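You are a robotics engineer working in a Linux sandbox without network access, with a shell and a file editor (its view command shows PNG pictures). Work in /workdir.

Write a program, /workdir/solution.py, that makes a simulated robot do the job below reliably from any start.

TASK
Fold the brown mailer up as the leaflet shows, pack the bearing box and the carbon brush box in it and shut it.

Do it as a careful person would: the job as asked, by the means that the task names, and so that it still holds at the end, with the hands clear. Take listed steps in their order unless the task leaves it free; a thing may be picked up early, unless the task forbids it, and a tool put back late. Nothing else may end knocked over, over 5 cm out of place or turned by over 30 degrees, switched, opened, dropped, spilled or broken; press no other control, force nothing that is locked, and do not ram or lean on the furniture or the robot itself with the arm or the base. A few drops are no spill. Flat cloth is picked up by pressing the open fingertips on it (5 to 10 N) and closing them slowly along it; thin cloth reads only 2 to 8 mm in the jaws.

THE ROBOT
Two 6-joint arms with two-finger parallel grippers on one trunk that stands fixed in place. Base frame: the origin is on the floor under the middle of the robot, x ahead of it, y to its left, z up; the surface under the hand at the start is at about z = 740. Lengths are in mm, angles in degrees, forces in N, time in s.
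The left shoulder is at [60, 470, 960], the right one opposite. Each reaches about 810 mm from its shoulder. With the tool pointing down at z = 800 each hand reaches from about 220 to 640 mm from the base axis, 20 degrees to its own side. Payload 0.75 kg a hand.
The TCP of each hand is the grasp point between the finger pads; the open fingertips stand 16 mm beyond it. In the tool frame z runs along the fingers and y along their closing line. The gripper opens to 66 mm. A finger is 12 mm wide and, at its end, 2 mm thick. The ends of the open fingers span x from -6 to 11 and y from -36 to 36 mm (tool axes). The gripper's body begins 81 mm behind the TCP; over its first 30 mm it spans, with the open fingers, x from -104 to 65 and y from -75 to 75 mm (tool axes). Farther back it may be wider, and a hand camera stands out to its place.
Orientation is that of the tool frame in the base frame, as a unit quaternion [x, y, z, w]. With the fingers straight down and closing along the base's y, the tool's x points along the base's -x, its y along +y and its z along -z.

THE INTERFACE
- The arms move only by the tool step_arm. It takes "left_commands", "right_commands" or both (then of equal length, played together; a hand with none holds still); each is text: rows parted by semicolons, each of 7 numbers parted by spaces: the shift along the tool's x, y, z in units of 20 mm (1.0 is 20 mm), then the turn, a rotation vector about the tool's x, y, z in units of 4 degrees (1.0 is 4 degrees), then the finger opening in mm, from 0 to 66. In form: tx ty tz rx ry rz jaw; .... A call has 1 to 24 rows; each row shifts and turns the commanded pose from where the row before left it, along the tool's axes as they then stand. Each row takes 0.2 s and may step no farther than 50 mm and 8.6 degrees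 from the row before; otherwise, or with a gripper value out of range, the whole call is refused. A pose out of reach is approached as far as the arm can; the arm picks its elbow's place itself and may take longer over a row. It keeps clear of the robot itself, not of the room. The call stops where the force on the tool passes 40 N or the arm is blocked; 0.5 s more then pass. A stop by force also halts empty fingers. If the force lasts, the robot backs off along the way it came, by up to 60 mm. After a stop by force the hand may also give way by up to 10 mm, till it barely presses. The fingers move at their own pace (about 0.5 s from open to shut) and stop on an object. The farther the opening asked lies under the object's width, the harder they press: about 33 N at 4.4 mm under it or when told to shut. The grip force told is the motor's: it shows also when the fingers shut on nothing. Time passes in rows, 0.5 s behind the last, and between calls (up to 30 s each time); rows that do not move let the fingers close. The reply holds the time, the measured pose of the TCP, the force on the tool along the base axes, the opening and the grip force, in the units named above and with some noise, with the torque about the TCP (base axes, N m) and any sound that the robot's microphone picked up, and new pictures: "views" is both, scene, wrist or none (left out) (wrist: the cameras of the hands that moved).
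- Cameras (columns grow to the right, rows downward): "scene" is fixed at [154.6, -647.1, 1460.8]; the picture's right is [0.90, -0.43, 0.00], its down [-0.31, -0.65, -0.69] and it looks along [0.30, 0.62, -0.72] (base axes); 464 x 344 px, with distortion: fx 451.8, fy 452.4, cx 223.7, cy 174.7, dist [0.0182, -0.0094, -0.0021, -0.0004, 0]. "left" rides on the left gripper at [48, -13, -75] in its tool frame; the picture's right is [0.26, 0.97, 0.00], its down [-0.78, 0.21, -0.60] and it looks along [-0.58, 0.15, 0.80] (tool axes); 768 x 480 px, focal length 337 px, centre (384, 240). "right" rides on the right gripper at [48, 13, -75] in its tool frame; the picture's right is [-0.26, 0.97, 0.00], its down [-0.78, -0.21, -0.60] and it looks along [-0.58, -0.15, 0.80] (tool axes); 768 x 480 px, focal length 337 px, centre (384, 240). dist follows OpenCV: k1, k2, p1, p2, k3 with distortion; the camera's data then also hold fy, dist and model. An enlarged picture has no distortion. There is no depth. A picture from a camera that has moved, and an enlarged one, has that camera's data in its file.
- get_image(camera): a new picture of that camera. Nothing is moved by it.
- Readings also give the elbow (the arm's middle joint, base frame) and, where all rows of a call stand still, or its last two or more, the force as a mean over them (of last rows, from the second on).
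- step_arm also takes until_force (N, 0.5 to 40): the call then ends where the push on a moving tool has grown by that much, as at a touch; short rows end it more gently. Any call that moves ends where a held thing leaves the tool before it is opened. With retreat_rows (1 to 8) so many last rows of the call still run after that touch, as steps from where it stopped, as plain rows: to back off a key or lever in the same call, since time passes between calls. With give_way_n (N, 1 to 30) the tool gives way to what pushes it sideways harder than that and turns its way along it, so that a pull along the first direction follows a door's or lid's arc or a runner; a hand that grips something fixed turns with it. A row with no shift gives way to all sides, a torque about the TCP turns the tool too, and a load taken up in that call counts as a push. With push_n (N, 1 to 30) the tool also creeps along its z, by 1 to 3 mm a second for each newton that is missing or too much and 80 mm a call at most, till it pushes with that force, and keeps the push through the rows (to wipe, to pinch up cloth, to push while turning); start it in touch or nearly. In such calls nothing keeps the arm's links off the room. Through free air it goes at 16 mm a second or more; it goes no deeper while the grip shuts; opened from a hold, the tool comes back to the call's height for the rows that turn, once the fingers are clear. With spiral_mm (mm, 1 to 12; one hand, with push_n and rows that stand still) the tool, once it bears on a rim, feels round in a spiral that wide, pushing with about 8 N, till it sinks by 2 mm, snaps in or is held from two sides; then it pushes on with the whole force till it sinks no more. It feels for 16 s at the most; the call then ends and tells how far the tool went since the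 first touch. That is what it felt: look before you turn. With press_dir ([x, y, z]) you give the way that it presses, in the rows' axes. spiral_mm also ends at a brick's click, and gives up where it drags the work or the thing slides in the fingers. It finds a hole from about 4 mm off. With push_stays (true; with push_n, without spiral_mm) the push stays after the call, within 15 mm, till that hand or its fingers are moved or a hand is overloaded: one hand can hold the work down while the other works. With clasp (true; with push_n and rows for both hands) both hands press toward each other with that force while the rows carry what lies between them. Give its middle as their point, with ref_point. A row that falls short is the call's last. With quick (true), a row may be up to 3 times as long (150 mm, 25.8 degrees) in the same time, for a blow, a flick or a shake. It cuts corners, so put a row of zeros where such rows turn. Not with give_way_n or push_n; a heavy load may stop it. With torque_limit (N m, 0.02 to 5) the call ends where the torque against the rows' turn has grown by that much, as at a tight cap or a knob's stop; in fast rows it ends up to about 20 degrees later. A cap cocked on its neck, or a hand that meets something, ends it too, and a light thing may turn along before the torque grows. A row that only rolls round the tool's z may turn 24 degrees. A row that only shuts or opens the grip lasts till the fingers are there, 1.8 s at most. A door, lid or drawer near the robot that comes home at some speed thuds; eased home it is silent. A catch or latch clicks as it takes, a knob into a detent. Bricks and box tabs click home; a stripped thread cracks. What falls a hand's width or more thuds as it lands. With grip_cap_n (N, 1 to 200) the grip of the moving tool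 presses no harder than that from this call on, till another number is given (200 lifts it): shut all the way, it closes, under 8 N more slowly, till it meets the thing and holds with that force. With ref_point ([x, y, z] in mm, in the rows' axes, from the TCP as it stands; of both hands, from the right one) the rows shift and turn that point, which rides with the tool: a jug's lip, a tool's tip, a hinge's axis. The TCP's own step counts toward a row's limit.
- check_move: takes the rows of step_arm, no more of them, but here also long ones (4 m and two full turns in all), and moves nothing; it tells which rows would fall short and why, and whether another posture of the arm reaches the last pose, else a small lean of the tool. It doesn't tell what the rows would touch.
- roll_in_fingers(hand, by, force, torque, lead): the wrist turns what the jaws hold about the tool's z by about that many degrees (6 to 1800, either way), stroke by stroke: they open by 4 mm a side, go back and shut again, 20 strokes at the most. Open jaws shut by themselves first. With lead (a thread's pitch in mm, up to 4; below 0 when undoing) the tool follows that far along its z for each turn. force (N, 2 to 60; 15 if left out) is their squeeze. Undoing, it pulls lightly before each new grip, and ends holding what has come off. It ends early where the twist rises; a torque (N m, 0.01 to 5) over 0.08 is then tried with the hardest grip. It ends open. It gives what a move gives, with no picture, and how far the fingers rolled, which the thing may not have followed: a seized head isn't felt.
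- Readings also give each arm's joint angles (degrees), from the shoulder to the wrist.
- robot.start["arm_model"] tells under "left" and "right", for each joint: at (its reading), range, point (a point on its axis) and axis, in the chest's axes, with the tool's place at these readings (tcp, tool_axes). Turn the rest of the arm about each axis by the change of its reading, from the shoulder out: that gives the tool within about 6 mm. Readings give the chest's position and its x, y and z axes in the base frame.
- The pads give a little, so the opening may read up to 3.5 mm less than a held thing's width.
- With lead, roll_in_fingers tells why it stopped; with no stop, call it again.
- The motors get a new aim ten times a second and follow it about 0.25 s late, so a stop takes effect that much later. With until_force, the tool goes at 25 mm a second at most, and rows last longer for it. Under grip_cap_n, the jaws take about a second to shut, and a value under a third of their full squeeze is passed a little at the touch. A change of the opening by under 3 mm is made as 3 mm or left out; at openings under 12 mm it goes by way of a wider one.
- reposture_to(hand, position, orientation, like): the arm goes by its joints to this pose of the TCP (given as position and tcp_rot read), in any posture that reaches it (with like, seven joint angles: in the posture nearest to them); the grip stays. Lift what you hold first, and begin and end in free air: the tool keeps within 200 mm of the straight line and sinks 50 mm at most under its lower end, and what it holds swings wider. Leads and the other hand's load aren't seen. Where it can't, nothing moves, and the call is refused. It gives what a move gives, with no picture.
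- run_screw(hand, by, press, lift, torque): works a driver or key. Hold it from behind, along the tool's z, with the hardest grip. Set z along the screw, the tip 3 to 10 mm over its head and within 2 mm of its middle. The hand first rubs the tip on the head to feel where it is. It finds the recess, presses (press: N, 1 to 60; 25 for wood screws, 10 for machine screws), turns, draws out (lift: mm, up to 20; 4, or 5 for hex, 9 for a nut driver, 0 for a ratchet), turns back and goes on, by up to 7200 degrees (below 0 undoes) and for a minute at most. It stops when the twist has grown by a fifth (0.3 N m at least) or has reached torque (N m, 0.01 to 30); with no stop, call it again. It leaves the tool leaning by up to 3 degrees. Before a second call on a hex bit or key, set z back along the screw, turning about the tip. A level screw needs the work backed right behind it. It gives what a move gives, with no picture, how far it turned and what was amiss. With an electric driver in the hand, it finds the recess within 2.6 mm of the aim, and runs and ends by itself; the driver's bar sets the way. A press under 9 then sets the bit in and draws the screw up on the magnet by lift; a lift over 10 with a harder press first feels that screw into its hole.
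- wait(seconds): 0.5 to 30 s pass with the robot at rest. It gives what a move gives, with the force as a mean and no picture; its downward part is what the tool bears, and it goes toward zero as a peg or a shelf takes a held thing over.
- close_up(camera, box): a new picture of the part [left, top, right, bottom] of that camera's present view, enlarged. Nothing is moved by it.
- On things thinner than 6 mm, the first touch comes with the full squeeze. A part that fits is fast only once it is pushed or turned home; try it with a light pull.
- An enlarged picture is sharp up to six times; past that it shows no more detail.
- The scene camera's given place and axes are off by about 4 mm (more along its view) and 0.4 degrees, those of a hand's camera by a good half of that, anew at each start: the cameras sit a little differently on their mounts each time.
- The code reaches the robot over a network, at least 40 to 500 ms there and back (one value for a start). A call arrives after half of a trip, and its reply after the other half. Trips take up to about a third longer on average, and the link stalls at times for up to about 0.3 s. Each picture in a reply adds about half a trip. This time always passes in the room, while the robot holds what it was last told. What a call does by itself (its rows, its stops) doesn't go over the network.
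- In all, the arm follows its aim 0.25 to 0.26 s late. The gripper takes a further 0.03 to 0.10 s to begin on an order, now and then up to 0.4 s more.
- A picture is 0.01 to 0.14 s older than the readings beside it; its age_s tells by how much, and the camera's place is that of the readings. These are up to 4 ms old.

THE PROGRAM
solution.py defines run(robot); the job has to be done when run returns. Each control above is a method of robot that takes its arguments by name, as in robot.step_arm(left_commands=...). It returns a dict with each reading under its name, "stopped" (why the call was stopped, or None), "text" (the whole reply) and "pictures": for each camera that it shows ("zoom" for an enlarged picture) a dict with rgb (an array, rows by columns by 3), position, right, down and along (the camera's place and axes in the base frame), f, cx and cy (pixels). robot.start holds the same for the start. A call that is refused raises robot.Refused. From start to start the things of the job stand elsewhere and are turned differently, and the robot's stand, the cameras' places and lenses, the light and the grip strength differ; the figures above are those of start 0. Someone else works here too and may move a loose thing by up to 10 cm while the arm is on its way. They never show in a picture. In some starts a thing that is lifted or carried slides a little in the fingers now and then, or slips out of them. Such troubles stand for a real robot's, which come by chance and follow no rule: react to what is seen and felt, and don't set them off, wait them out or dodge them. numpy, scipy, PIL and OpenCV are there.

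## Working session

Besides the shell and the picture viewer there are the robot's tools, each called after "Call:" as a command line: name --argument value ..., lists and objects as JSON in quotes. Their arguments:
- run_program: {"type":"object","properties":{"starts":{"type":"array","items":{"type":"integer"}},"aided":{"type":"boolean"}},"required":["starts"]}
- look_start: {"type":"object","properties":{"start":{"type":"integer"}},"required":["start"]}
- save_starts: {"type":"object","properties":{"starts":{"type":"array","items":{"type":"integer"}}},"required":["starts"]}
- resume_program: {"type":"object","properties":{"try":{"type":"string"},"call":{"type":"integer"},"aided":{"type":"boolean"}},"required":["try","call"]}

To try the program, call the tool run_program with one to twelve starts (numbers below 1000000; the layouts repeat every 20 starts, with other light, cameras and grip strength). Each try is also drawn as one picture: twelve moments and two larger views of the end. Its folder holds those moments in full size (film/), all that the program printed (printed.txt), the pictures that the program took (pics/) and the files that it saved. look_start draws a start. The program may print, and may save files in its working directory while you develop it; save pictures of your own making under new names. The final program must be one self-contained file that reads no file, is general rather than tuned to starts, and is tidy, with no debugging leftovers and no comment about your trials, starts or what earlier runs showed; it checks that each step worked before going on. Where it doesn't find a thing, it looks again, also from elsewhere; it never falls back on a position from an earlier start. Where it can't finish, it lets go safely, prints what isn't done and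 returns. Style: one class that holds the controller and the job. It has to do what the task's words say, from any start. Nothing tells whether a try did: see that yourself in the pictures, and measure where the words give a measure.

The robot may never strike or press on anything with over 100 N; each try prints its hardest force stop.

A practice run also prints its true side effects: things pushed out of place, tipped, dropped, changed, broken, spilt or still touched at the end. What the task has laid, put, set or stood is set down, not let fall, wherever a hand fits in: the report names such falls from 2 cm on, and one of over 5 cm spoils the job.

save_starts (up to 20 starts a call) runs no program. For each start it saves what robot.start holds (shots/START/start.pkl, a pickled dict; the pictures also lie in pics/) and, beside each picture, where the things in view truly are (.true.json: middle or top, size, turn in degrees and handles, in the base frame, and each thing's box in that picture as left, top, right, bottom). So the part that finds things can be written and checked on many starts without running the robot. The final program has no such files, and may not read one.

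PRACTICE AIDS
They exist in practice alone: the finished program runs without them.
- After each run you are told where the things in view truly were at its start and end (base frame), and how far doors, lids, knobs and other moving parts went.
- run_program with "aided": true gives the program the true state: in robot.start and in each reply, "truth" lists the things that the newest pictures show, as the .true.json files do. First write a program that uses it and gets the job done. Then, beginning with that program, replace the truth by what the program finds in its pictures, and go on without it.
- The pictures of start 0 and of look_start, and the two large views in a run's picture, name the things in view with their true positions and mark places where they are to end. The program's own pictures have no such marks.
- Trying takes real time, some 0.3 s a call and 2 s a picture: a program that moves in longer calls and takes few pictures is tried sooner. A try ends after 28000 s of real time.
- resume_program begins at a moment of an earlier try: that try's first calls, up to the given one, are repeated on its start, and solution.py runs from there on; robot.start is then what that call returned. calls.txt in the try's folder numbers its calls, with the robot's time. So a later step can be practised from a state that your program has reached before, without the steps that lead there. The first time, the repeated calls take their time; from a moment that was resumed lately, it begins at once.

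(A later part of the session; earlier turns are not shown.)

```bash
cd /workdir; cat src/3_arms.py
```

```text
# -------------------------------------------------------------------- the robot

class MailerPacker:
    """The controller of both arms and the job.

    A waypoint is a frame of the tool in the base frame, the opening that the jaws are told, and a force to push with.
    """

    def __init__(self, robot):
        self.robot, self.reply, self.model = robot, dict(robot.start), {}
        chest = vec(0, 0, round(robot.start["chest position"][2]))
        for hand in HANDS:
            arm = robot.start["arm_model"][hand]
            self.model[hand] = dict(zero=np.array(arm["at"])[JOINTS], range=np.array(arm["range"])[JOINTS],
                                    points=np.array(arm["point"])[JOINTS] + chest, axes=[unit(arm["axis"][j]) for j in JOINTS],
                                    tool=frame(square(np.array(arm["tool_axes"]).T), arm["tcp"] + chest))
        self.errors = {hand: np.zeros(len(ARM_SPREAD)) for hand in HANDS}
        self.bias = {hand: np.zeros(6) for hand in HANDS}
        self.way = {hand: np.zeros(6) for hand in HANDS}
        self.jaw = {hand: 66.0 for hand in HANDS}
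        self.command, self.goal, self.sprung, self.force = {}, {}, {}, {}
        self.halt()
        self.box, self.site, self.sites, self.lead, self.bench = on_bench(370, 0, -90), None, {}, None, []
        self.angles = dict.fromkeys(MAILER["panels"], 0.0)
        self.seen, self.rocked = dict(self.angles), False
        self.grey, self.views, self.parked, self.goods = {}, {}, {}, {}
        self.calibrated, self.cleared, self.pressed, self.clicks, self.tries = False, set(), set(), 0, 0

    # ---------------------------------------------------------------- the arms' model

    def chain(self, hand, q, errors=None):
        """The tool's frame, the joints' axes and points on them: as the motors reckon, or with the arm's errors."""
        model, T, axes, points = self.model[hand], np.eye(4), np.zeros((6, 3)), np.zeros((6, 3))
        if errors is not None:
            q, middle = q + errors[:6], frame(p=(350, 0, 800))
            T = middle @ nudge(errors[6:12]) @ inverse(middle)
        for j, (axis, point) in enumerate(zip(model["axes"], model["points"])):
            if errors is not None and j in (2, 4):
                T = T @ frame(p=unit(point - model["points"][j // 2]) * errors[17 + j // 2])
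            axes[j], points[j] = T[:3, :3] @ axis, apply(T, point)
            T = T @ about(axis, point, q[j] - model["zero"][j])
        return T @ model["tool"], axes, points

    def solve(self, hand, T, q, margin=6):
        """Joint readings near q that truly bring the tool to T and keep that margin from their stops, or None."""
        low, high = self.model[hand]["range"].T
        for _ in range(40):
            now, axes, points = self.chain(hand, q, self.errors[hand])
            miss = np.r_[T[:3, 3] - now[:3, 3], 3 * turn_of(T[:3, :3] @ now[:3, :3].T)]
            if np.abs(miss).max() < 0.02:
                return q if np.all((q > low + margin) & (q < high - margin)) else None
            J = np.c_[np.radians(np.cross(axes, now[:3, 3] - points)), 3 * axes].T
            step = np.linalg.solve(J.T @ J + 1e-3 * np.eye(6), J.T @ miss)
            q = q + step * min(1, 15 / np.abs(step).max())
        return None

    def joints(self, hand):
        """The joint readings, sharpened by the finer reading of the tool's place."""
        q = np.array(self.reply[hand + "_joint angles"])[JOINTS]
        T, axes, points = self.chain(hand, q)
        J = np.radians(np.cross(axes, T[:3, 3] - points))
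        return q + J @ np.linalg.solve(J.T @ J + 6 * np.eye(3), np.array(self.reply[hand + "_position"]) - T[:3, 3])

    def tool(self, hand):
        """Where the tool truly is."""
        return self.chain(hand, self.joints(hand), self.errors[hand])[0]

    def aimed(self, hand):
        """Where the tool was last meant to go."""
        return self.chain(hand, self.goal[hand], self.errors[hand])[0]

    def eye(self, hand, q, errors):
        return self.chain(hand, q, errors)[0] @ nudge(errors[12:18]) @ MOUNT[hand]

    def order(self, hand, q, force):
        """Makes q the arm's goal; gives the command that brings it there against its weight, its friction and a push."""
        T, axes, points = self.chain(hand, q)

        def levers(at):
            return np.cross(axes, at - points) / 1000

        masses = (1.0, 1, points[1:3].mean(0)), (0.94, 2, points[2:5:2].mean(0)), (1.125, 5, apply(T, [-10, 0, -110]))
        weight = sum((np.arange(6) <= joint) * -9.81 * kg * levers(at)[:, 2] for kg, joint, at in masses)
        push = levers(apply(T, TIP)) @ force
        sprung = q + push / STIFFNESS
        self.way[hand] = np.clip(self.way[hand] + (sprung - self.sprung[hand]) / 0.06, -1, 1)
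        self.goal[hand], self.sprung[hand], self.force[hand] = q, sprung, force
        friction = self.way[hand] * (FRICTION[0] + FRICTION[1] * np.abs(weight - push))
        reading = force + np.linalg.lstsq(np.c_[levers(apply(T, TIP)), axes], friction * STIFFNESS, rcond=0.01)[0][:3]
        excess = np.clip((np.linalg.norm(reading) - MOST_READING) / (np.linalg.norm(force) + 1e-9), 0, 0.5)
        return self.chain(hand, sprung + friction - excess * push / STIFFNESS - SAG[0] - SAG[1] * weight - self.bias[hand])[0]

    # ---------------------------------------------------------------- moving

    def call(self, name, **arguments):
        reply = getattr(self.robot, name)(**arguments)
        self.reply.update(reply)
        self.clicks += str(reply.get("heard")).count("click")
        return reply

    def halt(self):
        """After a stop, both arms hold the pose that they are in."""
        for hand in HANDS:
            self.sprung[hand], self.way[hand] = self.joints(hand), np.zeros(6)
            self.command[hand] = self.order(hand, self.sprung[hand], NO_FORCE)

    def swing(self, hand, q):
        """Goes by the joints to q."""
        start, before = self.goal[hand], self.command[hand]
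        T = self.command[hand] = self.order(hand, q, NO_FORCE)
        try:
            reply = self.call("reposture_to", hand=hand, position=T[:3, 3].tolist(), orientation=to_quaternion(T[:3, :3]).tolist(),
                              like=np.insert(q, 2, 0).tolist())
        except self.robot.Refused:
            self.command[hand] = before
            self.play({hand: [(row, self.jaw[hand], NO_FORCE) for row in np.linspace(start, q, int(np.abs(q - start).max() / 4) + 2)]})
            return
        if reply["stopped"]:
            self.halt()
            raise Failed(f"the {hand} arm was stopped: {reply['stopped']}")

    def track(self, hand, waypoints, step):
        """Rows of joint readings, jaw and force along straight lines through the waypoints."""
        q, here, before, rows = self.goal[hand], self.aimed(hand), self.force[hand], []
        for T, jaw, force in waypoints:
            gap = offset_of(inverse(here) @ T)
            count = int(np.ceil(max(np.linalg.norm(gap[:3]) / step, np.linalg.norm(gap[3:]) / min(5.0, step * 0.6),
                                    np.linalg.norm(force - before) / 6, 1e-3)))
            for part in np.linspace(0, 1, count + 1)[1:]:
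                after = self.solve(hand, blend(here, T, part), q, 2)
                if after is None or np.abs(after - q).max() > 60:
                    raise Failed(f"the {hand} hand can't reach {np.round(T[:3, 3])}")
                rows += [(row, jaw, before + (force - before) * part)
                         for row in np.linspace(q, after, int(np.abs(after - q).max() / 12) + 2)[1:]]
                q = after
            here, before = T, force
        return rows

    def play(self, tracks, gripping=False, patience=3, **options):
        """Runs the tracks of one hand or both; when gripping, only as long as the hold lasts. Tells if they ran to their end."""
        texts, sources, commands = {hand: [] for hand in tracks}, [], []
        for k in range(max(map(len, tracks.values()))):
            orders = {}
            for hand, rows in tracks.items():
                q, self.jaw[hand], force = rows[min(k, len(rows) - 1)]
                orders[hand] = self.order(hand, q, force)
            gaps = np.array([offset_of(inverse(self.command[hand]) @ T) for hand, T in orders.items()])
            for left in range(int((np.linalg.norm(gaps.reshape(-1, 2, 3), axis=2) / (48, 8.2)).max()) + 1, 0, -1):
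                for hand, T in orders.items():
                    after = blend(self.command[hand], T, 1 / left)
                    gap, self.command[hand] = offset_of(inverse(self.command[hand]) @ after), after
                    texts[hand].append(" ".join(f"{value:.5f}" for value in (*gap[:3] / 20, *gap[3:] / 4, self.jaw[hand])))
                sources.append(k)
                commands.append(dict(self.command))
        for k in range(0, len(sources), 24):
            reply = self.call("step_arm", **{hand + "_commands": ";".join(rows[k:k + 24]) for hand, rows in texts.items()}, **options)
            if not reply["stopped"]:
                if "out of reach" in reply["text"]:
                    self.halt()
                    self.command = commands[:k + 24][-1]
                    raise Failed("a move was out of reach")
                continue
            holds = {hand: [(self.goal[hand], self.jaw[hand], self.force[hand])] for hand in set(HANDS) - set(tracks) if self.force[hand].any()}
            self.halt()
            if holds:
                self.play(holds)
            row, slipped = re.search(r"row (\d+)", reply["stopped"]), "left the tool" in reply["stopped"]
            if slipped and gripping:
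                return False
            if not (row and patience and (slipped or any(f"({hand} hand)" in reply["stopped"] for hand in holds))):
                raise Failed(f"a move was stopped: {reply['stopped']}")
            done = sources[k + int(row[1]) - 1]
            return self.play({hand: rows[min(done, len(rows) - 1):] for hand, rows in tracks.items()}, gripping, patience - 1, **options)
        return True

    def move(self, hand, waypoints, step=25, stay=0, **options):
        """Moves a hand through the waypoints by so many mm a row, and stays at the last one for so many rows."""
        rows = self.track(hand, waypoints, step)
        return self.play({hand: rows + rows[-1:] * stay}, **options)

    def sweep(self, hand, pose, keys, step=10):
        """Moves a hand through the waypoints that pose makes of rows of numbers, which pass evenly through the keys."""
        for a, b in zip(keys, keys[1:]):
            self.move(hand, [pose(*row) for row in np.linspace(a, b, 5)[1:]], step)

    def settle(self, hand):
        """In free air: learns the joints' bias and corrects until the fingertips are where they were meant to be."""
        goal = self.goal[hand]
        for _ in range(3):
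            if np.linalg.norm(apply(self.tool(hand) - self.aimed(hand), TIP)) < 0.8:
                return
            q = self.sprung[hand] = self.joints(hand)
            self.bias[hand] = np.clip(self.bias[hand] + 0.3 * np.clip(q - goal, -0.3, 0.3), -0.25, 0.25)
            self.play({hand: [(goal, self.jaw[hand], NO_FORCE)]})

    def bear(self, hand, waypoint, weight, along=NO_FORCE, **options):
        """Goes to the waypoint bearing down with that weight, and corrects the push by what the last move felt."""
        push, felt = -self.force[hand][2], self.reply[hand + "_force"][2]
        push = np.clip(push + 0.6 * (weight - felt), weight - 7, weight + 11) if push else 0.8 * weight
        return self.move(hand, [(*waypoint[:2], along - push * EZ)], 2.5, **options)

    def press(self, hand, waypoint, most):
        """Pushes down harder until the fingertips are as low as the waypoint."""
        T, jaw, force = waypoint
        for _ in range(5):
            high = apply(self.tool(hand) - T, TIP)[2]
            if high < 1 or force[2] <= -most:
                return
            force = vec(*force[:2], max(-most, force[2] - min(1.3 * high, 7)))
            self.move(hand, [(T, jaw, force)])

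    def withdraw(self, hand):
        """Stops pushing, lifts the fingertips a little and draws them back."""
        here = self.aimed(hand), self.jaw[hand], NO_FORCE
        self.move(hand, [here, above(here, 12)], 5)
        self.move(hand, [above(here, 50, 70)])

    def grip(self, hand):
        """The width of what the jaws squeeze; 0 if they don't."""
        return self.reply[hand + "_grip_width"] if self.reply[hand + "_finger_force"] > 1.5 else 0

    # ---------------------------------------------------------------- finding ways

    def at(self, hand, tip, z, x, jaw=0.0, finger=None, force=NO_FORCE):
        """Waypoint with a fingertip at tip, all in the mailer's frame; finger points to the side of the one that is meant."""
        mirror = vec(SIDE[hand], 1, 1)
        R = aim(mirror * z, mirror * x)
        point = TIP + (0 if finger is None else EY * np.sign(R[:, 1] @ (mirror * finger)) * jaw / 2)
        return self.box @ frame(R, mirror * tip - R @ point), jaw, self.box[:3, :3] @ (mirror * force)

    def point(self, hand, tip, azimuth, tilt, roll=0, force=NO_FORCE):
        """Waypoint with the shut fingertips at tip and the wrist toward azimuth; unrolled, the camera is underneath."""
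        z = lean(azimuth, tilt)
        return self.at(hand, tip, z, turn(-z * roll) @ heading(azimuth, 90), force=force)

    def posture(self, hand, waypoints, margin=6):
        """Joint readings at the first waypoint from which the arm can pass through them all, or None."""
        T, side = waypoints[0][0], SIDE[hand]
        _, shoulder, elbow, _, wrist, _ = self.model[hand]["points"]
        upper, fore, line = np.linalg.norm(elbow - shoulder), np.linalg.norm(wrist - elbow), apply(T, WRIST) - shoulder
        length, level = min(np.linalg.norm(line), upper + fore - 1), unit(np.cross(EZ, line))
        dip = np.arccos(min(1, (length ** 2 + fore ** 2 - upper ** 2) / (2 * length * fore)))
        forearm = turn(level * np.degrees(dip)) @ unit(line)
        hinge = unit(np.cross(forearm, T[:3, 2]))
        roll, pitch = side * angle_from(level, hinge, forearm), angle_from(forearm, T[:3, 2], hinge)
        spin = side * angle_from(hinge, T[:3, 1], T[:3, 2])
        for flip in (0, 180) if abs(roll) < 100 else (180, 0):
            q = first = self.solve(hand, T, vec(45, 30, 100, wrap(roll + flip), -pitch if flip else pitch, wrap(spin + flip)), margin)
            for waypoint in waypoints[1:]:
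                q = None if q is None else self.solve(hand, waypoint[0], q, margin)
            if q is not None:
                return first
        return None

    def strain(self, hand, waypoints):
        """By how many mm the waypoints overstretch the arm or bring the gripper too near the robot's stand."""
        frames = [waypoint[0] for waypoint in waypoints]
        reach = max(np.linalg.norm((apply(T, WRIST) - self.model[hand]["points"][0])[:2]) for T in frames)
        return max(reach - 540, 16 - min((apply(T, BODY)[:, ::2] - STAND).max(1).min() for T in frames))

    def best_way(self, ways, course):
        """Of the ways (hand first) to run a course, the one that strains the arm least."""
        for margin, way in product((6, 2.5), sorted(ways, key=lambda way: self.strain(way[0], course(*way)))):
            if self.posture(way[0], course(*way), margin) is not None:
                return way
        raise Failed("no hand can reach the work")

    def obstacles(self, hand):
        """Points on the mailer, as last seen and as it is expected, and points on the other arm."""
        T, _, joints = self.chain(OTHER[hand], self.goal[OTHER[hand]], self.errors[OTHER[hand]])
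        return np.r_[apply(self.box, np.unique(np.r_[surface(self.seen), surface(self.angles)].round(), axis=0)),
                     apply(T, SHELL), np.linspace(joints[2], joints[4], 12)]

    def room(self, hand, q, points):
        """How far the arm at q keeps from what lies on the bench, and from each of the points."""
        T, _, joints = self.chain(hand, q, self.errors[hand])
        wrist, forearm, local = joints[4], joints[2] - joints[4], apply(inverse(T), points)[:, None]
        gripper = np.linalg.norm(local - np.clip(local, BLOCKS[:, ::2], BLOCKS[:, 1::2]), axis=2).min(1)
        along = np.clip((points - wrist) @ forearm / (forearm @ forearm), 0, 1)
        arm = np.linalg.norm(points - wrist - along[:, None] * forearm, axis=1) - 40
        return np.r_[apply(T, SHELL)[:, 2].min() - TABLE - 30, np.minimum(gripper, arm)]

    def travel(self, hand, waypoints):
        """Swings to the first of the waypoints, if need be by way of places higher up and farther out, and sets the jaws."""
        start, goal, obstacles = self.goal[hand], self.posture(hand, waypoints), self.obstacles(hand)
        goal = self.posture(hand, waypoints, 2.5) if goal is None else goal
        if goal is None:
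            raise Failed(f"the {hand} hand can't reach its work")
        need = np.minimum(28, np.minimum(self.room(hand, start, obstacles), self.room(hand, goal, obstacles)) - 4)

        def detours(q):
            T = self.chain(hand, q, self.errors[hand])[0]
            found = [self.solve(hand, frame(p=(x, -SIDE[hand] * y, z)) @ T, q)
                     for x, y, z in ((0, 0, 70), (-20, 100, 50), (-50, 50, 160), (-30, 210, 110))]
            return [[]] + [[q] for q in found if q is not None]

        def risk(route):
            legs = [np.linspace(a, b, int(np.abs(b - a).max() / 5) + 2) for a, b in zip([start] + route, route)]
            return sum(max(0, (need - self.room(hand, q, obstacles)).max()) ** 2 for q in np.concatenate(legs))

        least, route = risk([goal]), [goal]
        if least > 4:
            for other in sorted((a + b + [goal] for a, b in product(detours(start), detours(goal))), key=len)[1:]:
                least, route = min((least, route), (risk(other), other), key=lambda found: found[0])
                if least <= 4:
                    break
        self.parked.pop(hand, None)
        for q in route:
            self.swing(hand, q)
        if self.jaw[hand] != waypoints[0][1]:
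            self.move(hand, waypoints[:1], stay=2)
```

```bash
cd /workdir; cat src/4_sight.py; cat src/dev_hooks.py
```

```text
    # ---------------------------------------------------------------- looking

    def picture(self, hand):
        self.call("wait", seconds=0.5)
        picture = self.call("get_image", camera=hand)["pictures"][hand]
        view = dict(picture, rgb=np.asarray(picture["rgb"], np.float32), eye=self.eye(hand, self.joints(hand), self.errors[hand]))
        if hand not in self.grey:
            self.grey[hand] = bench_colour(view)
        return dict(view, grey=self.grey[hand])

    def visit(self, hand, waypoint):
        """Takes a picture from the waypoint; gives None if the hand can't get there safely."""
        q = self.posture(hand, [waypoint])
        if q is None or abs(q[4]) < 10 or self.strain(hand, [waypoint]) > 30 or self.room(hand, q, self.obstacles(hand)).min() < 15:
            return None
        self.travel(hand, [waypoint])
        return self.picture(hand)

    def park(self, hand):
        """Takes the hand out of the way, to where its camera sees the mailer from the side."""
        y = np.clip(self.box[1, 3], -70, 70)
        post = looking(hand, vec(330, y - 300 * SIDE[hand], 1075), vec(385, y, TABLE + 50), EZ)
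        if hand not in self.parked or not near(self.parked[hand], post[0], 25, 5):
            self.travel(hand, [post])
            self.parked[hand] = post[0]

    def survey(self):
        for hand in sorted(HANDS, key=lambda hand: hand in self.parked):
            self.park(hand)
        self.views = {hand: self.picture(hand) for hand in HANDS}

    def fit(self, views, worked):
        """Fits the mailer to the views, as it lies on its floor or has rocked back onto its lid; tells if that was clear."""
        creases = [25 if name in worked or angle != self.seen[name] else 3 if name == "back" else 1.5
                   for name, angle in self.angles.items()]
        hinge, back, found = vec(0, 56.5, 0), self.angles["back"], []
        for (shift, twist), rocked in product(((12, 5), (50, 20)), (False, True) if 5 < back < 50 else (False,)):
            rock = about(EX, hinge, -back * rocked)
            pose, angles, share, _ = locate(MAILER, views, self.box @ rock, [shift, shift, 0, 2.4 * rocked, 0, twist, *creases],
                                            self.angles, self.box @ frame(p=hinge * (back < 50)))
            found.append((share, on_bench(*place_of(pose @ inverse(rock))), angles, rocked))
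            if share > 0.8:
                break
        share, *state = max(found, key=lambda fit: fit[0])
        if share > 0.6:
            self.box, self.angles, self.rocked = state
            self.seen = dict(self.angles)
        return share > 0.6

    def look(self, worked=()):
        """Finds how the mailer stands and how its creases are bent, above all those that were worked on."""
        self.survey()
        views = list(self.views.values())
        if self.fit(views, worked):
            return
        for hand in HANDS:
            views += filter(None, [self.visit(hand, looking(hand, vec(240, -140 * SIDE[hand], 1090), self.box[:3, 3], EZ))])
            self.park(hand)
        self.survey()
        if not self.fit(views, worked) and not self.fit(views, self.angles):
            raise Failed("the mailer can't be made out")

    def check_unmoved(self, hand):
        """While the hand is at work, the other one checks, if it is parked, that nobody has moved the mailer."""
        if OTHER[hand] in self.parked and not self.rocked:
            before = self.views[OTHER[hand]]
            old, new = (tint(view, "brown")["votes"] for view in (before, self.picture(OTHER[hand])))
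            mailer = shadow(before, MAILER, self.box @ np.array(list(fold(self.seen).values())), 0.25)
            if min((mailer * (old > 0.4) * (new < -0.4)).sum(), ((old < -0.4) * (new > 0.4)).sum()) > 0.02 * mailer.sum():
                raise Failed("the mailer has been moved")

    def calibrate(self):
        """Learns the errors of both arms from how the flat blank looks from many sides."""
        self.errors, sights = {hand: np.zeros(len(ARM_SPREAD)) for hand in HANDS}, []

        def note(hand, view):
            guesses = [self.box] if sights else (locate(MAILER, [view], on_bench(360, 0, yaw), [70, 70, 0, 0, 0, 15])[0]
                                                 for yaw in range(-90, 270, 45))
            for guess in guesses:
                pose, _, share, information = locate(MAILER, [view], guess, [12, 12, 12, 4, 4, 4], pivot=view["eye"])
                if share > 0.7:
                    doubt = np.linalg.inv(information) / 4 + np.diag([0.25] * 3 + [0.06] * 3) ** 2
                    sights.append((hand, self.joints(hand), inverse(pose) @ view["eye"], np.linalg.cholesky(np.linalg.inv(doubt)).T))
                    return self.adjust(sights, guess)

        self.survey()
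        for hand in HANDS:
            note(hand, self.views[hand])
        for hand in HANDS:
            x, y, mirror = self.box[0, 3], np.clip(self.box[1, 3], -100, 100), vec(1, SIDE[hand], 1)
            for eye, target, up in VANTAGES:
                view = self.visit(hand, looking(hand, mirror * eye + (0, y / 3, TABLE), mirror * (*target, 0) + (x, y, TABLE),
                                                mirror * heading(up, 90)))
                if view:
                    note(hand, view)
            self.park(hand)
            self.views[hand] = self.picture(hand)
            self.check_unmoved(hand)
            if sum(sight[0] == hand for sight in sights) < 5:
                raise Failed(f"the {hand} camera saw too little of the mailer")
        self.calibrated = True

    def adjust(self, sights, box):
        """Fits the arms' errors and the blank's place to the sights: hand, joint readings, eye in the blank's frame, weights."""
        def unpack(x):
            return dict(zip(HANDS, x[3:].reshape(2, -1))), box @ nudge(np.r_[x[:2], 0, 0, 0, x[2]])

        def misses(x):
            errors, pose = unpack(x)
            return np.concatenate([x / np.r_[60, 60, 10, ARM_SPREAD, ARM_SPREAD]]
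                                  + [weights @ offset_of(inverse(self.eye(hand, q, errors[hand])) @ pose @ eye)
                                     for hand, q, eye, weights in sights])

        x = np.r_[0, 0, 0, self.errors["left"], self.errors["right"]]
        now = misses(x)
        slopes = np.stack([(misses(x + 0.01 * e) - now) / 0.01 for e in np.eye(len(x))], 1)
        for _ in range(3):
            x = x - np.linalg.lstsq(slopes, misses(x), rcond=None)[0]
        self.errors, self.box = unpack(x)

    def look_down(self, hand, x, y):
        """Takes a picture of the bench so far ahead and to the hand's side, if it can."""
        target = vec(x, -y * SIDE[hand], TABLE)
        return self.visit(hand, looking(hand, target + (-130, 0, 320), target, -EX))

    def find(self, name):
        """Looks over the bench for a small box, first on its own side."""
        shape, own, _ = GOODS[name]
        places = np.roll([(490, 290), (400, 230), (430, 400), (560, 380), (540, 160), (340, 120)], -(self.tries % 3), 0)
        for hand, place in product((own, OTHER[own]), places):
            view = self.look_down(hand, *place)
            self.goods[name] = view and spot(shape, view, 0)
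            if self.goods[name] is not None:
                return
        raise Failed(f"the {name} can't be found")

import os, pickle, time
NAMES = {'front wall': 'front', 'back wall': 'back', 'lid': 'lid', 'tuck flap': 'tuck'}
for s_ in HANDS:
    NAMES.update({s_ + ' ' + a: s_ + ' ' + b for a, b in (('front ear', 'front ear'), ('back ear', 'back ear'), ('outer wall', 'outer'), ('wall top', 'top'), ('inner wall', 'inner'), ('lid wing', 'wing'))})
NAMES = {'brown mailer ' + k: v for k, v in NAMES.items()}
def short(n): return ''.join(w[0] for w in n.split()) if ' ' in n else n[0].upper()
def fmt(v, n=0): return '(' + ','.join(f'{x:.{n}f}' for x in v) + ')'
def note(*a):
    with open('dev.txt', 'a') as f: _print(*a, file=f)
_print = print
def print(*a):
    note('PRINT', *a); _print(*a)
class Dev(MailerPacker):
    worked = None; ncall = 0; W = np.eye(4); stage = ''; op = ''; depth = 0
    def call(s, name, **a):
        try: r = super().call(name, **a)
        except s.robot.Refused as e: note('REFUSED', name, fmt(a.get('like', [])), e); raise
        s.ncall += 1
        for t in r.get('truth') or []:
            if r.get('pictures'): s.truth[t['name']] = dict(t, call=s.ncall)
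        if 'out of reach' in r.get('text', ''): note('  ', s.ncall, r['text'][r['text'].index('out of reach'):][:200].split('\n')[0])
        if r.get('heard') or r.get('stopped'): note('  ', s.ncall, r.get('heard') or '', r.get('stopped') or '')
        with open('log.pkl', 'ab') as f:
            pickle.dump(dict(n=s.ncall, name=name, op=s.op, args=a, reply={k: v for k, v in r.items() if k not in ('pictures', 'text', 'truth')}, box=s.box, goal=dict(s.goal), force=dict(s.force),
                             tool={h: s.tool(h) for h in HANDS}, aimed={h: s.aimed(h) for h in HANDS}, jaw=dict(s.jaw)), f)
        return r
    def save(s, rgb, kind, **meta):
        os.makedirs('my', exist_ok=True); f = f'my/{s.ncall:04d}_{kind}'
        cv2.imwrite(f + '.jpg', np.ascontiguousarray(np.asarray(rgb)[:, :, ::-1]).astype(np.uint8), [cv2.IMWRITE_JPEG_QUALITY, 97, cv2.IMWRITE_JPEG_SAMPLING_FACTOR, cv2.IMWRITE_JPEG_SAMPLING_FACTOR_444])
        pickle.dump(dict(meta, box=s.box, angles=dict(s.angles), seen=dict(s.seen), truth=dict(s.truth), W=s.W, op=s.op, n=s.ncall, worked=s.worked, parked=list(s.parked), goods=dict(s.goods)), open(f + '.pkl', 'wb'))
    def picture(s, hand):
        v = super().picture(hand); s.save(v['rgb'], hand, view={k: x for k, x in v.items() if k != 'rgb'}, q=s.joints(hand), errors=s.errors[hand], tool=s.tool(hand)); return v
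    def true_place(s, name='brown mailer'):
        t = s.truth[name]; return s.W @ on_bench(*t['centre'][:2], t['yaw'])
    def peek(s, tag=''):
        c = s.scene; v = dict(c, eye=frame(square(np.array([c['right'], c['down'], c['along']]).T), c['position'])); P = apply(s.box, (0, 20, 50)); u = project(v, P); w = 230 * c['f'] / np.linalg.norm(P - v['eye'][:3, 3])
        r = s.call('close_up', camera='scene', box=[int(x) for x in (max(0, u[0] - w), max(0, u[1] - w * .75), min(464, u[0] + w), min(344, u[1] + w * .75))])
        s.save(r['pictures']['zoom']['rgb'], 'zoom')
        if s.truth:
            B = inverse(s.box); t = s.truth['brown mailer']
            note('   peek', s.ncall, tag, ' '.join(f"{short(v)}{s.truth[k]['now']:.0f}" for k, v in NAMES.items() if s.truth.get(k, {}).get('call') == s.ncall), 'box', fmt(np.array(place_of(B @ s.true_place()))), 'tilt', t['tilt'],
                 *[f"{h[0]}F{fmt(B[:3, :3] @ s.reply[h + '_force'])} w{s.reply[h + '_grip_width']:.0f} err{fmt(B[:3, :3] @ apply(s.tool(h) - s.aimed(h), TIP))}" for h in HANDS if h not in s.parked])
    def sweep(s, hand, pose, keys, step=10):
        if s.op not in OPT.get('peek', '').split(','): return super().sweep(hand, pose, keys, step)
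        for a, b in zip(keys, keys[1:]): super().sweep(hand, pose, [a, b], step); s.peek(fmt(b[:5]))
    def calibrate(s):
        super().calibrate()
        if s.truth: s.W = np.eye(4); s.W = s.box @ inverse(s.true_place())
        note('  errors', fmt(s.errors['left'], 1), fmt(s.errors['right'], 1), 'W', fmt(place_of(s.W), 1))
    def look(s, worked=()):
        n0 = s.ncall; expected = dict(s.angles); trouble = None
        s.worked = list(worked)
        try: super().look(worked)
        except Failed as e:
            if not OPT.get('truth'): raise
            note('  LOOK FAILED'); s.survey(); s.box = s.true_place()
        s.worked = None
        text = f'  look {s.ncall} t{s.reply["time_s"]:.0f} ' + fmt(place_of(s.box)) + (' off' + fmt(place_of(inverse(s.true_place()) @ s.box), 1) if s.truth else '')
        text += ' ROCKED' * s.rocked
        for k, v in NAMES.items():
            t = s.truth.get(k); fresh = t and t['call'] > n0
            if v in worked or (fresh and abs(t['now'] - s.angles[v]) > 4) or (not fresh and abs(expected[v] - s.angles[v]) > 4): text += f" {short(v)}{s.angles[v]:.0f}" + (f"/{t['now']:.0f}" if fresh else '/?')
        note(text)
    def spot_note(s, name):
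        if s.goods.get(name) is not None and name in s.truth:
            d = np.array(place_of(inverse(s.true_place(name)) @ s.goods[name])); d[2] = (d[2] + 45) % 90 - 45
            note('  ', name, fmt(place_of(s.goods[name])), 'off', fmt(d, 1), 'age', s.ncall - s.truth[name]['call'])
    def find(s, name): super().find(name); s.spot_note(name)
    def is_packed(s, name):
        ok = super().is_packed(name)
        note('   packed?', name, ok, 'truly', fmt(place_of(inverse(s.box) @ s.true_place(name)), 1) if name in s.truth else ''); s.spot_note(name); return ok
    def choose_sites(s): super().choose_sites(); note('   lead', s.lead)
    def attempt(s, action, worked=()):
        s.op = getattr(action, 'func', action).__name__
        d = {k: v for k, v in s.__dict__.items() if k not in ('robot', 'views', 'bench')}; d['reply'] = {k: v for k, v in s.reply.items() if k != 'pictures'}
        os.makedirs('state', exist_ok=True); pickle.dump(d, open(f'state/{s.ncall}.pkl', 'wb'))
        note(f'[{s.ncall}]', s.op, *[a for a in getattr(action, 'args', ()) if isinstance(a, str)], *[short(w) for w in worked], f'try{s.tries}')
        super().attempt(action, worked)
STAGES = ['prepare', 'raise_walls', 'turn_ears_in', 'roll_sides', 'pack', 'close']
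def staged(name):
    def f(s):
        if s.stage and STAGES.index(name) < STAGES.index(s.stage): return
        if STAGES.index(name) > STAGES.index(OPT.get('last', 'close')): raise Failed('dev stop')
        s.stage = name; getattr(MailerPacker, name)(s)
    return f
for n_ in STAGES: setattr(Dev, n_, staged(n_))
def run(robot):
    t = time.process_time()
    if OPT.get('resume'):
        folder, n = next(r.split('/') for r in OPT['resume'].split(',') if r.split('/')[0].split('_')[1] == os.getcwd().split('_')[-1])
        s = Dev.__new__(Dev); s.__dict__.update(pickle.load(open(f'/workdir/runs/{folder}/state/{n}.pkl', 'rb')))
        s.robot = robot; s.reply.update(robot.start); s.bench = []
        for k, v in MailerPacker(type('R', (), dict(start=pickle.load(open('/workdir/shots/17/start.pkl', 'rb'))))).__dict__.items(): s.__dict__.setdefault(k, v)
        s.survey()
    else:
        s = Dev(robot); s.truth = {t['name']: dict(t, call=0) for t in robot.start.get('truth', [])}; s.scene = {k: v for k, v in robot.start['pictures']['scene'].items() if k != 'rgb'}
    try:
        exec(OPT.get('do', 's.run()'))
    except Exception:
        import traceback; print(traceback.format_exc()[-900:])
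    note('cpu', round(time.process_time() - t), 'time', s.reply['time_s'], 'calls', s.ncall)
```

```bash
cd /workdir; tail -25 runs/086_start41/dev.txt; echo; tail -14 runs/086_start54/dev.txt; cat tools/lg.py; ls runs/086_start41 runs/086_start41/film
```

```text
   bearing box (419,389,-1) off (0.7,-0.1,-1.3) age 0
[874] <lambda> try0
  look 902 t1264 (382,-1,-88) off(-0.4,0.1,-0.1) lt98/94
   packed? bearing box True truly (-25.3,5.3,-179.9)
   bearing box (387,27,3) off (3.0,-1.2,1.1) age 0
   packed? carbon brush box False truly (283.3,-48.6,-160.9)
   carbon brush box (344,-285,21) off (0.9,-0.4,-0.4) age 0
[902] <lambda> try0
  look 927 t1298 (383,-2,-88) off(-0.0,0.7,-0.1) lt98/94
   packed? carbon brush box True truly (34.3,3.6,90.1)
   carbon brush box (388,-33,89) off (0.2,2.3,-3.0) age 0
[927] tuck T try0
   948  stopped in row 9 (right hand): the held thing left the tool; the commanded pose is now the measured one
  look 964 t1365 (382,-1,-88) off(-0.8,-0.6,0.0) T64/66 lt98/94
[964] wing right rw try0
  look 995 t1416 (382,-1,-88) off(-0.3,-0.1,-0.1) lt97/93 rw85/88
[995] wing left lw try0
  look 1027 t1471 (382,-1,-88) off(-0.5,0.2,-0.0) lt98/93 lw94/90
[1027] shut L T try0
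   1048  stopped in row 4 (right hand): the held thing left the tool; the commanded pose is now the measured one
REFUSED reposture_to (77,-10,0,128,-69,36,-93) it found no way there; nothing moved
PRINT Trouble: the mailer can't be made out
PRINT Trouble: the mailer can't be made out
PRINT Stopped, as the mailer is lost from sight. Not done: shutting the lid.
cpu 30 time 1588.1 calls 1096

   packed? carbon brush box True truly (36.0,2.4,-90.9)
   carbon brush box (385,-46,82) off (0.1,-5.4,-7.9) age 0
[779] tuck T try0
   799  stopped in row 8 (right hand): the held thing left the tool; the commanded pose is now the measured one
  look 815 t1369 (382,-16,-89) off(-0.5,0.6,-0.1) T63/65 lt97/92 rt98/91
[815] wing right rw try0
  look 846 t1428 (382,-16,-89) off(-0.3,0.5,-0.2) lt97/92 rt97/91 rw88/88
[846] wing left lw try0
  look 880 t1492 (383,-16,-89) off(0.0,0.1,-0.1) lt97/92 lw88/86 rt97/91
[880] shut L T try0
REFUSED reposture_to (17,-11,0,142,-84,-53,-131) it found no way there; nothing moved
  look 917 t1570 (425,110,-96) off(0.7,0.9,-0.7) L88/91 T86/88 lt97/78 li89/101 rt97/91
PRINT The mailer is folded, packed and shut.
cpu 23 time 1569.8 calls 917
"""lg.py RUNFOLDER from to : per call, for hands that moved: tip in mailer frame, miss, force felt, push, jaw, width, grip"""
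import sys,pickle,glob
exec(open('/workdir/src/1_head.py').read())
def load(run):
    d=(glob.glob(f'/workdir/runs/{run}') or glob.glob(f'/workdir/runs/{run}*'))[0]; L=[]
    with open(d+'/log.pkl','rb') as f:
        while True:
            try: L.append(pickle.load(f))
            except EOFError: return L
def f(v,n=0): return '('+','.join(f'{x:.{n}f}' for x in v)+')'
if __name__=='__main__':
  for e in load(sys.argv[1]):
    if int(sys.argv[2])<=e['n']<=int(sys.argv[3]) and (e['name'] not in('get_image','close_up','wait') or e['args'].get('seconds',0)>1):
        r=e['reply']; B=inverse(e['box']); t=f"{e['n']} {r['time_s']:.0f} {e['name'][:4]}"
        for h in HANDS:
            if h+'_commands' in e['args'] or e['args'].get('hand')==h or (len(sys.argv)>4 and e['name']!='get_image'):
                t+=f" {h[0]}{f(apply(B@e['tool'][h],TIP))} e{f(B[:3,:3]@apply(e['tool'][h]-e['aimed'][h],TIP),1)} F{f(B[:3,:3]@r[h+'_force'])} p{f(B[:3,:3]@e['force'][h])} j{e['jaw'][h]:.0f}/{r[h+'_grip_width']:.1f} g{r[h+'_finger_force']:.0f}"
        print(t,(r.get('stopped') or '')[:50],r.get('heard') or '')
runs/086_start41:
calls.txt
dev.txt
film
film.png
log.pkl
my
pics
printed.txt
solution.py
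state

runs/086_start41/film:
00_0s.png
01_49s.png
02_98s.png
03_156s.png
04_247s.png
05_381s.png
06_582s.png
07_720s.png
08_886s.png
09_1092s.png
10_1343s.png
11_1588s.png
```

```bash
cd /workdir; python3 tools/lg.py 086_start41 1027 1066 all | cut -c1-230; echo; python3 tools/lg.py 086_start54 898 917 all | cut -c1-230
```

```text
1028 1475 repo l(-136,0,160) e(1.2,0.2,1.6) F(-2,-3,1) p(0,0,0) j66/64.1 g0 r(226,-48,268) e(-0.4,-0.7,1.9) F(-0,2,-1) p(0,0,0) j66/65.9 g0  
1029 1476 step l(-134,0,161) e(3.0,0.2,3.0) F(-2,-3,2) p(0,0,0) j0/0.0 g18 r(226,-49,268) e(-0.4,-0.8,1.9) F(-1,1,-0) p(0,0,0) j66/65.9 g0  
1030 1478 step l(-86,-1,73) e(1.7,-1.3,1.6) F(-2,-3,2) p(0,0,0) j0/0.0 g18 r(226,-49,268) e(-0.4,-1.0,1.9) F(-0,2,-2) p(0,0,0) j66/65.9 g0  
1033 1480 step l(-87,-1,72) e(0.7,-0.7,0.7) F(-2,-3,2) p(0,0,0) j0/0.0 g18 r(226,-49,268) e(-0.2,-1.0,1.9) F(-1,1,-1) p(0,0,0) j66/65.9 g0  
1034 1481 step l(-87,1,72) e(0.6,1.3,0.6) F(-2,-2,1) p(0,0,0) j0/0.0 g18 r(226,-49,268) e(-0.3,-1.1,1.9) F(-1,2,-0) p(0,0,0) j66/65.9 g0  
1035 1482 step l(-88,0,70) e(-0.2,0.3,-1.1) F(2,4,-3) p(0,0,0) j0/0.0 g17 r(226,-49,268) e(-0.3,-1.1,1.9) F(-1,1,-0) p(0,0,0) j66/65.9 g0  
1036 1483 step l(-87,-1,60) e(0.8,-1.2,0.7) F(-0,0,2) p(0,0,0) j0/0.0 g18 r(226,-49,268) e(-0.2,-1.1,1.9) F(-0,1,-1) p(0,0,0) j66/65.9 g0  
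1037 1484 step l(-88,-2,59) e(0.3,-1.5,-0.3) F(3,3,15) p(0,0,-14) j0/0.0 g18 r(226,-49,268) e(-0.2,-1.2,2.0) F(0,1,-1) p(0,0,0) j66/65.9 g0  
1038 1485 step l(-88,-2,59) e(0.3,-1.5,-0.4) F(3,3,19) p(0,0,-16) j0/0.0 g17 r(226,-49,268) e(-0.2,-1.2,2.0) F(-1,1,-2) p(0,0,0) j66/65.9 g0  
1039 1488 repo l(-88,-2,59) e(0.1,-1.6,-0.4) F(4,2,18) p(0,0,-16) j0/0.0 g17 r(4,89,219) e(-0.9,-1.1,-1.6) F(6,-4,-1) p(0,0,0) j66/65.9 g0  
1040 1489 step l(-88,-2,59) e(0.1,-1.6,-0.4) F(3,2,17) p(0,0,-16) j0/0.0 g18 r(3,89,219) e(-1.9,-0.7,-1.4) F(2,-4,-1) p(0,0,0) j34/34.0 g0  
1041 1491 step l(-88,-2,59) e(0.1,-1.6,-0.4) F(4,2,18) p(0,0,-16) j0/0.0 g18 r(3,89,150) e(-1.8,-0.9,-0.6) F(0,1,2) p(0,0,0) j34/34.0 g0  
1042 1494 step l(-88,-2,59) e(-0.0,-1.8,-0.4) F(3,3,20) p(0,0,-16) j0/0.0 g17 r(6,35,143) e(0.7,-1.3,-1.8) F(-2,4,-2) p(0,-2,0) j34/33.5 g0  
1043 1496 step l(-88,-2,59) e(-0.0,-1.9,-0.4) F(4,2,18) p(0,0,-16) j0/0.0 g18 r(6,-2,122) e(1.0,-0.5,-2.4) F(3,-1,0) p(0,-1,-1) j34/33.6 g0  
1044 1498 step l(-88,-2,59) e(-0.0,-1.8,-0.4) F(3,2,18) p(0,0,-16) j0/0.0 g18 r(5,-37,116) e(0.4,1.1,0.4) F(-5,5,1) p(0,0,-2) j34/34.3 g1  
1045 1499 step l(-88,-2,59) e(-0.1,-1.8,-0.4) F(4,1,18) p(0,0,-16) j0/0.0 g18 r(5,-33,107) e(0.1,0.6,1.1) F(-2,1,2) p(-0,2,-2) j34/34.2 g1  
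1046 1501 step l(-88,-2,58) e(-0.2,-1.7,-0.5) F(4,2,17) p(0,0,-16) j0/0.0 g18 r(5,-23,106) e(0.1,3.4,4.8) F(-3,-1,3) p(-0,5,-2) j29/29.3 g1  
1047 1503 step l(-88,-2,59) e(-0.2,-1.7,-0.3) F(4,2,18) p(0,0,-16) j0/0.0 g17 r(5,-28,90) e(-0.0,4.8,1.6) F(-3,-2,5) p(-0,5,-2) j29/29.5 g4  
1048 1505 step l(-88,-2,58) e(0.0,-1.7,-0.7) F(-0,0,6) p(0,0,-16) j0/0.0 g18 r(7,-32,78) e(2.1,4.5,1.8) F(1,-2,1) p(-0,5,-3) j29/30.0 g1 stopped in row 4 (right hand): the held thing left 
1049 1506 step l(-89,-1,59) e(-0.9,-1.4,-0.3) F(3,-1,20) p(0,0,-16) j0/0.0 g17 r(7,-32,78) e(-0.1,0.3,0.3) F(1,-1,2) p(0,0,0) j29/28.6 g4  
1050 1507 step l(-89,-1,59) e(-0.9,-1.3,-0.3) F(3,-1,19) p(0,0,-16) j0/0.0 g18 r(8,-31,77) e(2.5,5.0,1.2) F(-5,-2,4) p(-0,5,-3) j29/28.0 g3  
1051 1509 step l(-89,-2,58) e(-1.0,-1.6,-0.9) F(3,1,16) p(0,0,-16) j0/0.0 g19 r(8,-49,66) e(3.3,1.5,-5.5) F(3,-0,3) p(0,0,-4) j52/52.8 g1  
1052 1511 step l(-89,-2,58) e(-1.0,-1.6,-1.0) F(1,-2,19) p(0,0,-16) j0/0.0 g19 r(8,-55,61) e(3.2,0.5,-4.8) F(5,-2,3) p(0,0,-5) j56/55.9 g0  
1053 1512 step l(-89,-2,58) e(-1.1,-1.6,-1.0) F(2,-2,18) p(0,0,-16) j0/0.0 g19 r(8,-55,54) e(3.5,-0.0,-2.6) F(6,-5,9) p(0,0,-7) j56/55.3 g0  
1054 1519 wait l(-89,-1,58) e(-1.2,-1.3,-1.0) F(0,-1,20) p(0,0,-16) j0/0.0 g19 r(8,-54,54) e(3.3,0.7,-2.6) F(6,-5,9) p(0,0,-7) j56/55.0 g0  
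1055 1520 step l(-89,-1,58) e(-1.2,-1.4,-1.0) F(1,-1,20) p(0,0,-16) j0/0.0 g19 r(7,-54,71) e(1.6,1.6,-0.8) F(1,-1,-2) p(0,0,0) j56/55.6 g0  
1056 1522 step l(-89,-1,58) e(-1.2,-1.4,-1.0) F(-0,-1,21) p(0,0,-16) j0/0.0 g19 r(3,-57,145) e(-1.7,-0.5,-1.6) F(0,0,-2) p(0,0,0) j56/55.6 g0  
1057 1524 step l(-89,-0,67) e(-1.4,-0.2,-3.7) F(1,-1,-4) p(0,0,0) j0/0.0 g19 r(2,-57,147) e(-2.5,-0.4,-0.1) F(-0,-0,-2) p(0,0,0) j56/55.6 g0  
1058 1526 step l(-137,-1,153) e(0.5,-1.2,-5.2) F(2,3,-4) p(0,0,0) j0/0.0 g19 r(2,-57,147) e(-2.6,-0.4,0.8) F(1,0,-2) p(0,0,0) j56/55.6 g0  
1059 1528 repo l(-229,-30,264) e(-0.4,0.1,-1.8) F(1,4,-3) p(0,0,0) j0/0.0 g19 r(2,-57,149) e(-3.0,-0.1,1.9) F(-1,-0,-2) p(0,0,0) j56/55.6 g0  
1060 1529 step l(-229,-30,266) e(-0.6,0.0,-0.4) F(-0,3,-3) p(0,0,0) j66/65.9 g0 r(2,-56,149) e(-3.3,0.1,2.4) F(-2,0,-2) p(0,0,0) j56/55.6 g0  
1061 1530 repo l(-229,-30,266) e(-0.6,-0.1,-0.5) F(1,3,-4) p(0,0,0) j66/65.9 g0 r(3,-59,218) e(-1.7,-2.2,0.8) F(-0,-0,-2) p(0,0,0) j56/55.6 g0  
1062 1533 repo l(-230,-30,266) e(-0.6,-0.3,-0.5) F(-0,3,-4) p(0,0,0) j66/65.9 g0 r(226,-47,267) e(-0.2,0.7,0.8) F(-1,3,-1) p(0,0,0) j56/55.6 g0  
1063 1534 step l(-230,-30,266) e(-0.7,-0.5,-0.5) F(0,2,-3) p(0,0,0) j66/65.9 g0 r(226,-47,267) e(0.5,1.1,1.1) F(-1,3,-0) p(0,0,0) j66/65.7 g0  

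898 1527 step l(-90,-3,57) e(-1.9,-2.9,-2.1) F(4,3,17) p(0,0,-19) j0/0.0 g23 r(5,-29,92) e(-0.1,3.0,3.7) F(-1,-2,4) p(-0,5,-2) j29/29.2 g2  
899 1528 step l(-90,-3,57) e(-2.0,-2.9,-2.1) F(4,3,16) p(0,0,-19) j0/0.0 g22 r(5,-34,80) e(0.1,2.2,3.9) F(-2,-5,5) p(-0,5,-3) j29/29.8 g3  
900 1531 step l(-90,-3,57) e(-2.0,-3.0,-2.0) F(3,2,18) p(0,0,-19) j0/0.0 g22 r(9,-48,70) e(3.6,2.4,-0.7) F(4,0,1) p(0,0,-4) j52/52.7 g2  
901 1533 step l(-90,-3,57) e(-2.1,-3.1,-2.0) F(3,4,18) p(0,0,-19) j0/0.0 g22 r(8,-55,64) e(3.2,0.1,-2.4) F(5,-3,4) p(0,0,-5) j56/55.6 g0  
902 1535 step l(-90,-3,57) e(-2.1,-3.1,-2.0) F(4,3,16) p(0,0,-19) j0/0.0 g23 r(8,-56,55) e(3.1,-0.7,-1.5) F(5,-3,5) p(0,0,-7) j56/55.4 g0  
903 1542 wait l(-90,-3,57) e(-2.3,-3.0,-2.0) F(3,3,17) p(0,0,-19) j0/0.0 g22 r(8,-55,55) e(2.7,-0.3,-1.3) F(4,-3,6) p(0,0,-7) j56/55.3 g0  
904 1543 step l(-90,-3,57) e(-2.3,-3.1,-2.0) F(2,2,18) p(0,0,-19) j0/0.0 g23 r(7,-54,71) e(2.3,1.5,-0.7) F(1,-0,-2) p(0,0,0) j56/55.4 g0  
905 1546 step l(-90,-3,57) e(-2.3,-3.1,-2.0) F(3,1,18) p(0,0,-19) j0/0.0 g23 r(7,-56,145) e(1.7,0.4,-1.2) F(-0,-0,-3) p(0,0,0) j56/55.4 g0  
906 1548 step l(-86,-0,72) e(2.2,-0.3,1.0) F(1,1,-3) p(0,0,0) j0/0.0 g23 r(6,-56,147) e(1.0,0.7,0.3) F(-1,-0,-2) p(0,0,0) j56/55.4 g0  
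907 1550 step l(-138,-1,155) e(-0.2,-1.1,-3.4) F(2,2,-4) p(0,0,0) j0/0.0 g23 r(6,-56,148) e(0.5,0.8,1.1) F(-1,0,-1) p(0,0,0) j56/55.4 g0  
908 1556 step l(-285,121,238) e(-56.5,155.8,-28.3) F(1,2,-0) p(0,0,0) j0/0.0 g22 r(5,-56,150) e(-0.5,0.9,3.7) F(-1,1,-1) p(0,0,0) j56/55.4 g0  
909 1559 step l(-228,-34,268) e(0.5,1.0,2.0) F(2,3,0) p(0,0,0) j0/0.0 g22 r(4,-55,152) e(-0.8,1.2,5.1) F(-2,2,-1) p(0,0,0) j56/55.4 g0  
910 1561 step l(-228,-36,269) e(0.3,-1.1,2.6) F(2,3,-1) p(0,0,0) j66/66.0 g0 r(4,-55,152) e(-0.9,1.2,5.7) F(-1,1,-0) p(0,0,0) j56/55.4 g0  
911 1562 repo l(-228,-36,269) e(0.2,-1.2,2.5) F(2,2,-1) p(0,0,0) j66/66.0 g0 r(6,-56,216) e(0.8,0.4,-0.2) F(1,-1,-1) p(0,0,0) j56/55.4 g0  
912 1565 repo l(-228,-36,268) e(0.1,-1.5,2.2) F(1,3,-1) p(0,0,0) j66/66.0 g0 r(226,-45,265) e(-0.2,-0.4,-1.1) F(-1,4,-1) p(0,0,0) j56/55.4 g0  
913 1567 step l(-228,-37,268) e(0.0,-1.8,2.2) F(1,2,-1) p(0,0,0) j66/66.0 g0 r(227,-45,265) e(-0.1,-0.5,-1.3) F(-0,-0,0) p(0,0,0) j66/66.0 g0  
```

```bash
cd /workdir; python3 tools/lg.py 086_start51 278 306 | cut -c1-150; cat /tmp/fr.py; sed -n 1,60p src/1_head.py | grep -n -E "MOST|STIFF|FRICTION|SAG|TIP"
```

```text
279 449 step r(60,-85,7) e(-0.3,-1.0,-1.3) F(-3,0,-2) p(0,0,0) j64/66.1 g0  
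280 450 step r(60,-84,9) e(-0.4,-0.1,0.2) F(-5,1,-2) p(0,0,0) j64/66.1 g0  
281 453 step r(60,-82,3) e(0.0,-5.7,0.2) F(6,-5,6) p(0,0,-4) j64/66.1 g0  
282 454 step r(60,-80,2) e(-0.2,-9.7,-0.2) F(5,-7,7) p(0,0,-4) j64/66.1 g0  
283 456 step r(60,-80,1) e(0.1,-2.1,-0.1) F(3,-1,5) p(0,0,-4) j64/65.8 g0  
284 457 step r(60,-79,2) e(0.4,-1.8,-0.4) F(-6,3,22) p(0,0,-22) j64/66.1 g1  
285 459 step r(61,-77,2) e(0.6,0.0,-0.3) F(-0,-7,17) p(-0,8,-26) j54/64.4 g8  
286 461 step r(61,-77,4) e(0.6,0.2,-0.5) F(2,-6,17) p(-0,8,-34) j55/64.1 g8  
287 462 step r(61,-77,6) e(0.8,0.0,-0.3) F(2,-6,17) p(-0,8,-40) j55/63.8 g9  
288 464 step r(61,-76,8) e(0.8,0.1,-0.0) F(3,-6,19) p(-0,8,-40) j55/63.8 g9  
289 465 step r(61,-76,10) e(0.7,0.2,-0.0) F(3,-6,18) p(-0,8,-40) j54/63.3 g9  
290 467 step r(60,-75,12) e(0.5,0.3,0.2) F(3,-8,18) p(-0,8,-40) j54/63.0 g9  
291 468 step r(61,-74,14) e(0.6,0.3,0.1) F(3,-7,19) p(-0,8,-40) j57/62.7 g8  
292 470 step r(61,-74,15) e(0.6,-0.0,0.2) F(5,-8,20) p(-0,8,-40) j56/62.2 g7  
293 471 step r(60,-72,17) e(0.5,0.2,0.4) F(4,-8,19) p(-0,8,-40) j56/61.9 g5  
294 473 step r(61,-71,19) e(0.7,0.3,0.4) F(4,-8,20) p(-0,8,-40) j55/61.0 g9  
295 475 step r(61,-70,20) e(0.8,0.2,0.6) F(5,-9,20) p(-0,8,-40) j55/60.5 g7  
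296 476 step r(61,-69,22) e(0.6,0.3,0.7) F(5,-8,20) p(-0,8,-40) j54/59.9 g5  
297 478 step r(61,-67,23) e(0.7,0.4,0.9) F(4,-8,21) p(-0,8,-40) j54/59.1 g7  
298 480 step r(60,-65,25) e(0.5,0.6,0.9) F(6,-8,21) p(-0,8,-40) j53/58.5 g5  
299 482 step r(60,-66,25) e(-0.5,0.4,1.4) F(1,0,3) p(0,0,-8) j62/61.9 g0  
300 483 step r(56,-66,34) e(-3.6,0.1,1.9) F(-3,3,-2) p(0,0,0) j62/62.4 g0  
301 485 step r(60,-70,63) e(-0.4,-1.9,-0.6) F(-5,4,-2) p(0,0,0) j59/58.5 g0  
302 487 step r(59,-77,123) e(-1.1,-0.7,-1.1) F(-4,2,-1) p(0,0,0) j62/61.6 g0  
303 489 repo r(232,4,267) e(-0.4,-0.4,0.6) F(-1,2,-1) p(0,0,0) j62/61.6 g0  
304 491 step r(232,5,266) e(0.3,0.2,0.2) F(-0,3,-2) p(0,0,0) j66/65.5 g0  
import sys,re; A=sys.argv[1:]; sys.argv=['x']
exec(open('/workdir/tools/lg.py').read().split("if __name__")[0])
for d in sorted(glob.glob(f'/workdir/runs/{A[0]}*')):
    L=load(d.split('/')[-1]); txt=open(d+'/dev.txt').read()
    for m in re.finditer(r'\[(\d+)\] start_\w+ (F) try(\d+)(.*?)look (\d+)[^\n]*\) (.*?)\n',txt,re.S):
        E=[e for e in L if int(m[1])<e['n']<int(m[5]) and e['name']=='step_arm']
        h='left' if 'left_commands' in E[0]['args'] else 'right'
        P=[e for e in E if e['force'][h][2]<-15 and e['force'][h][:2].any()]
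        if not P: continue
        B=inverse(P[0]['box'])
        er=lambda e:B[:3,:3]@apply(e['tool'][h]-e['aimed'][h],TIP)
        print(d[-2:].strip('t'),m[3],h[0],'w',' '.join(f"{e['reply'][h+'_grip_width']:.1f}" for e in P[:9]),'| g',' '.join(f"{e['reply'][h+'_finger_force']:.0f}" for e in P[:9]),'| ey',' '.join(f"{er(e)[1]:.0f}" for e in P[:9]),'| Fy',' '.join(f"{(B[:3,:3]@e['reply'][h+'_force'])[1]:.0f}" for e in P[:6]),re.search(r'F-?\d+',m[6])[0])
```

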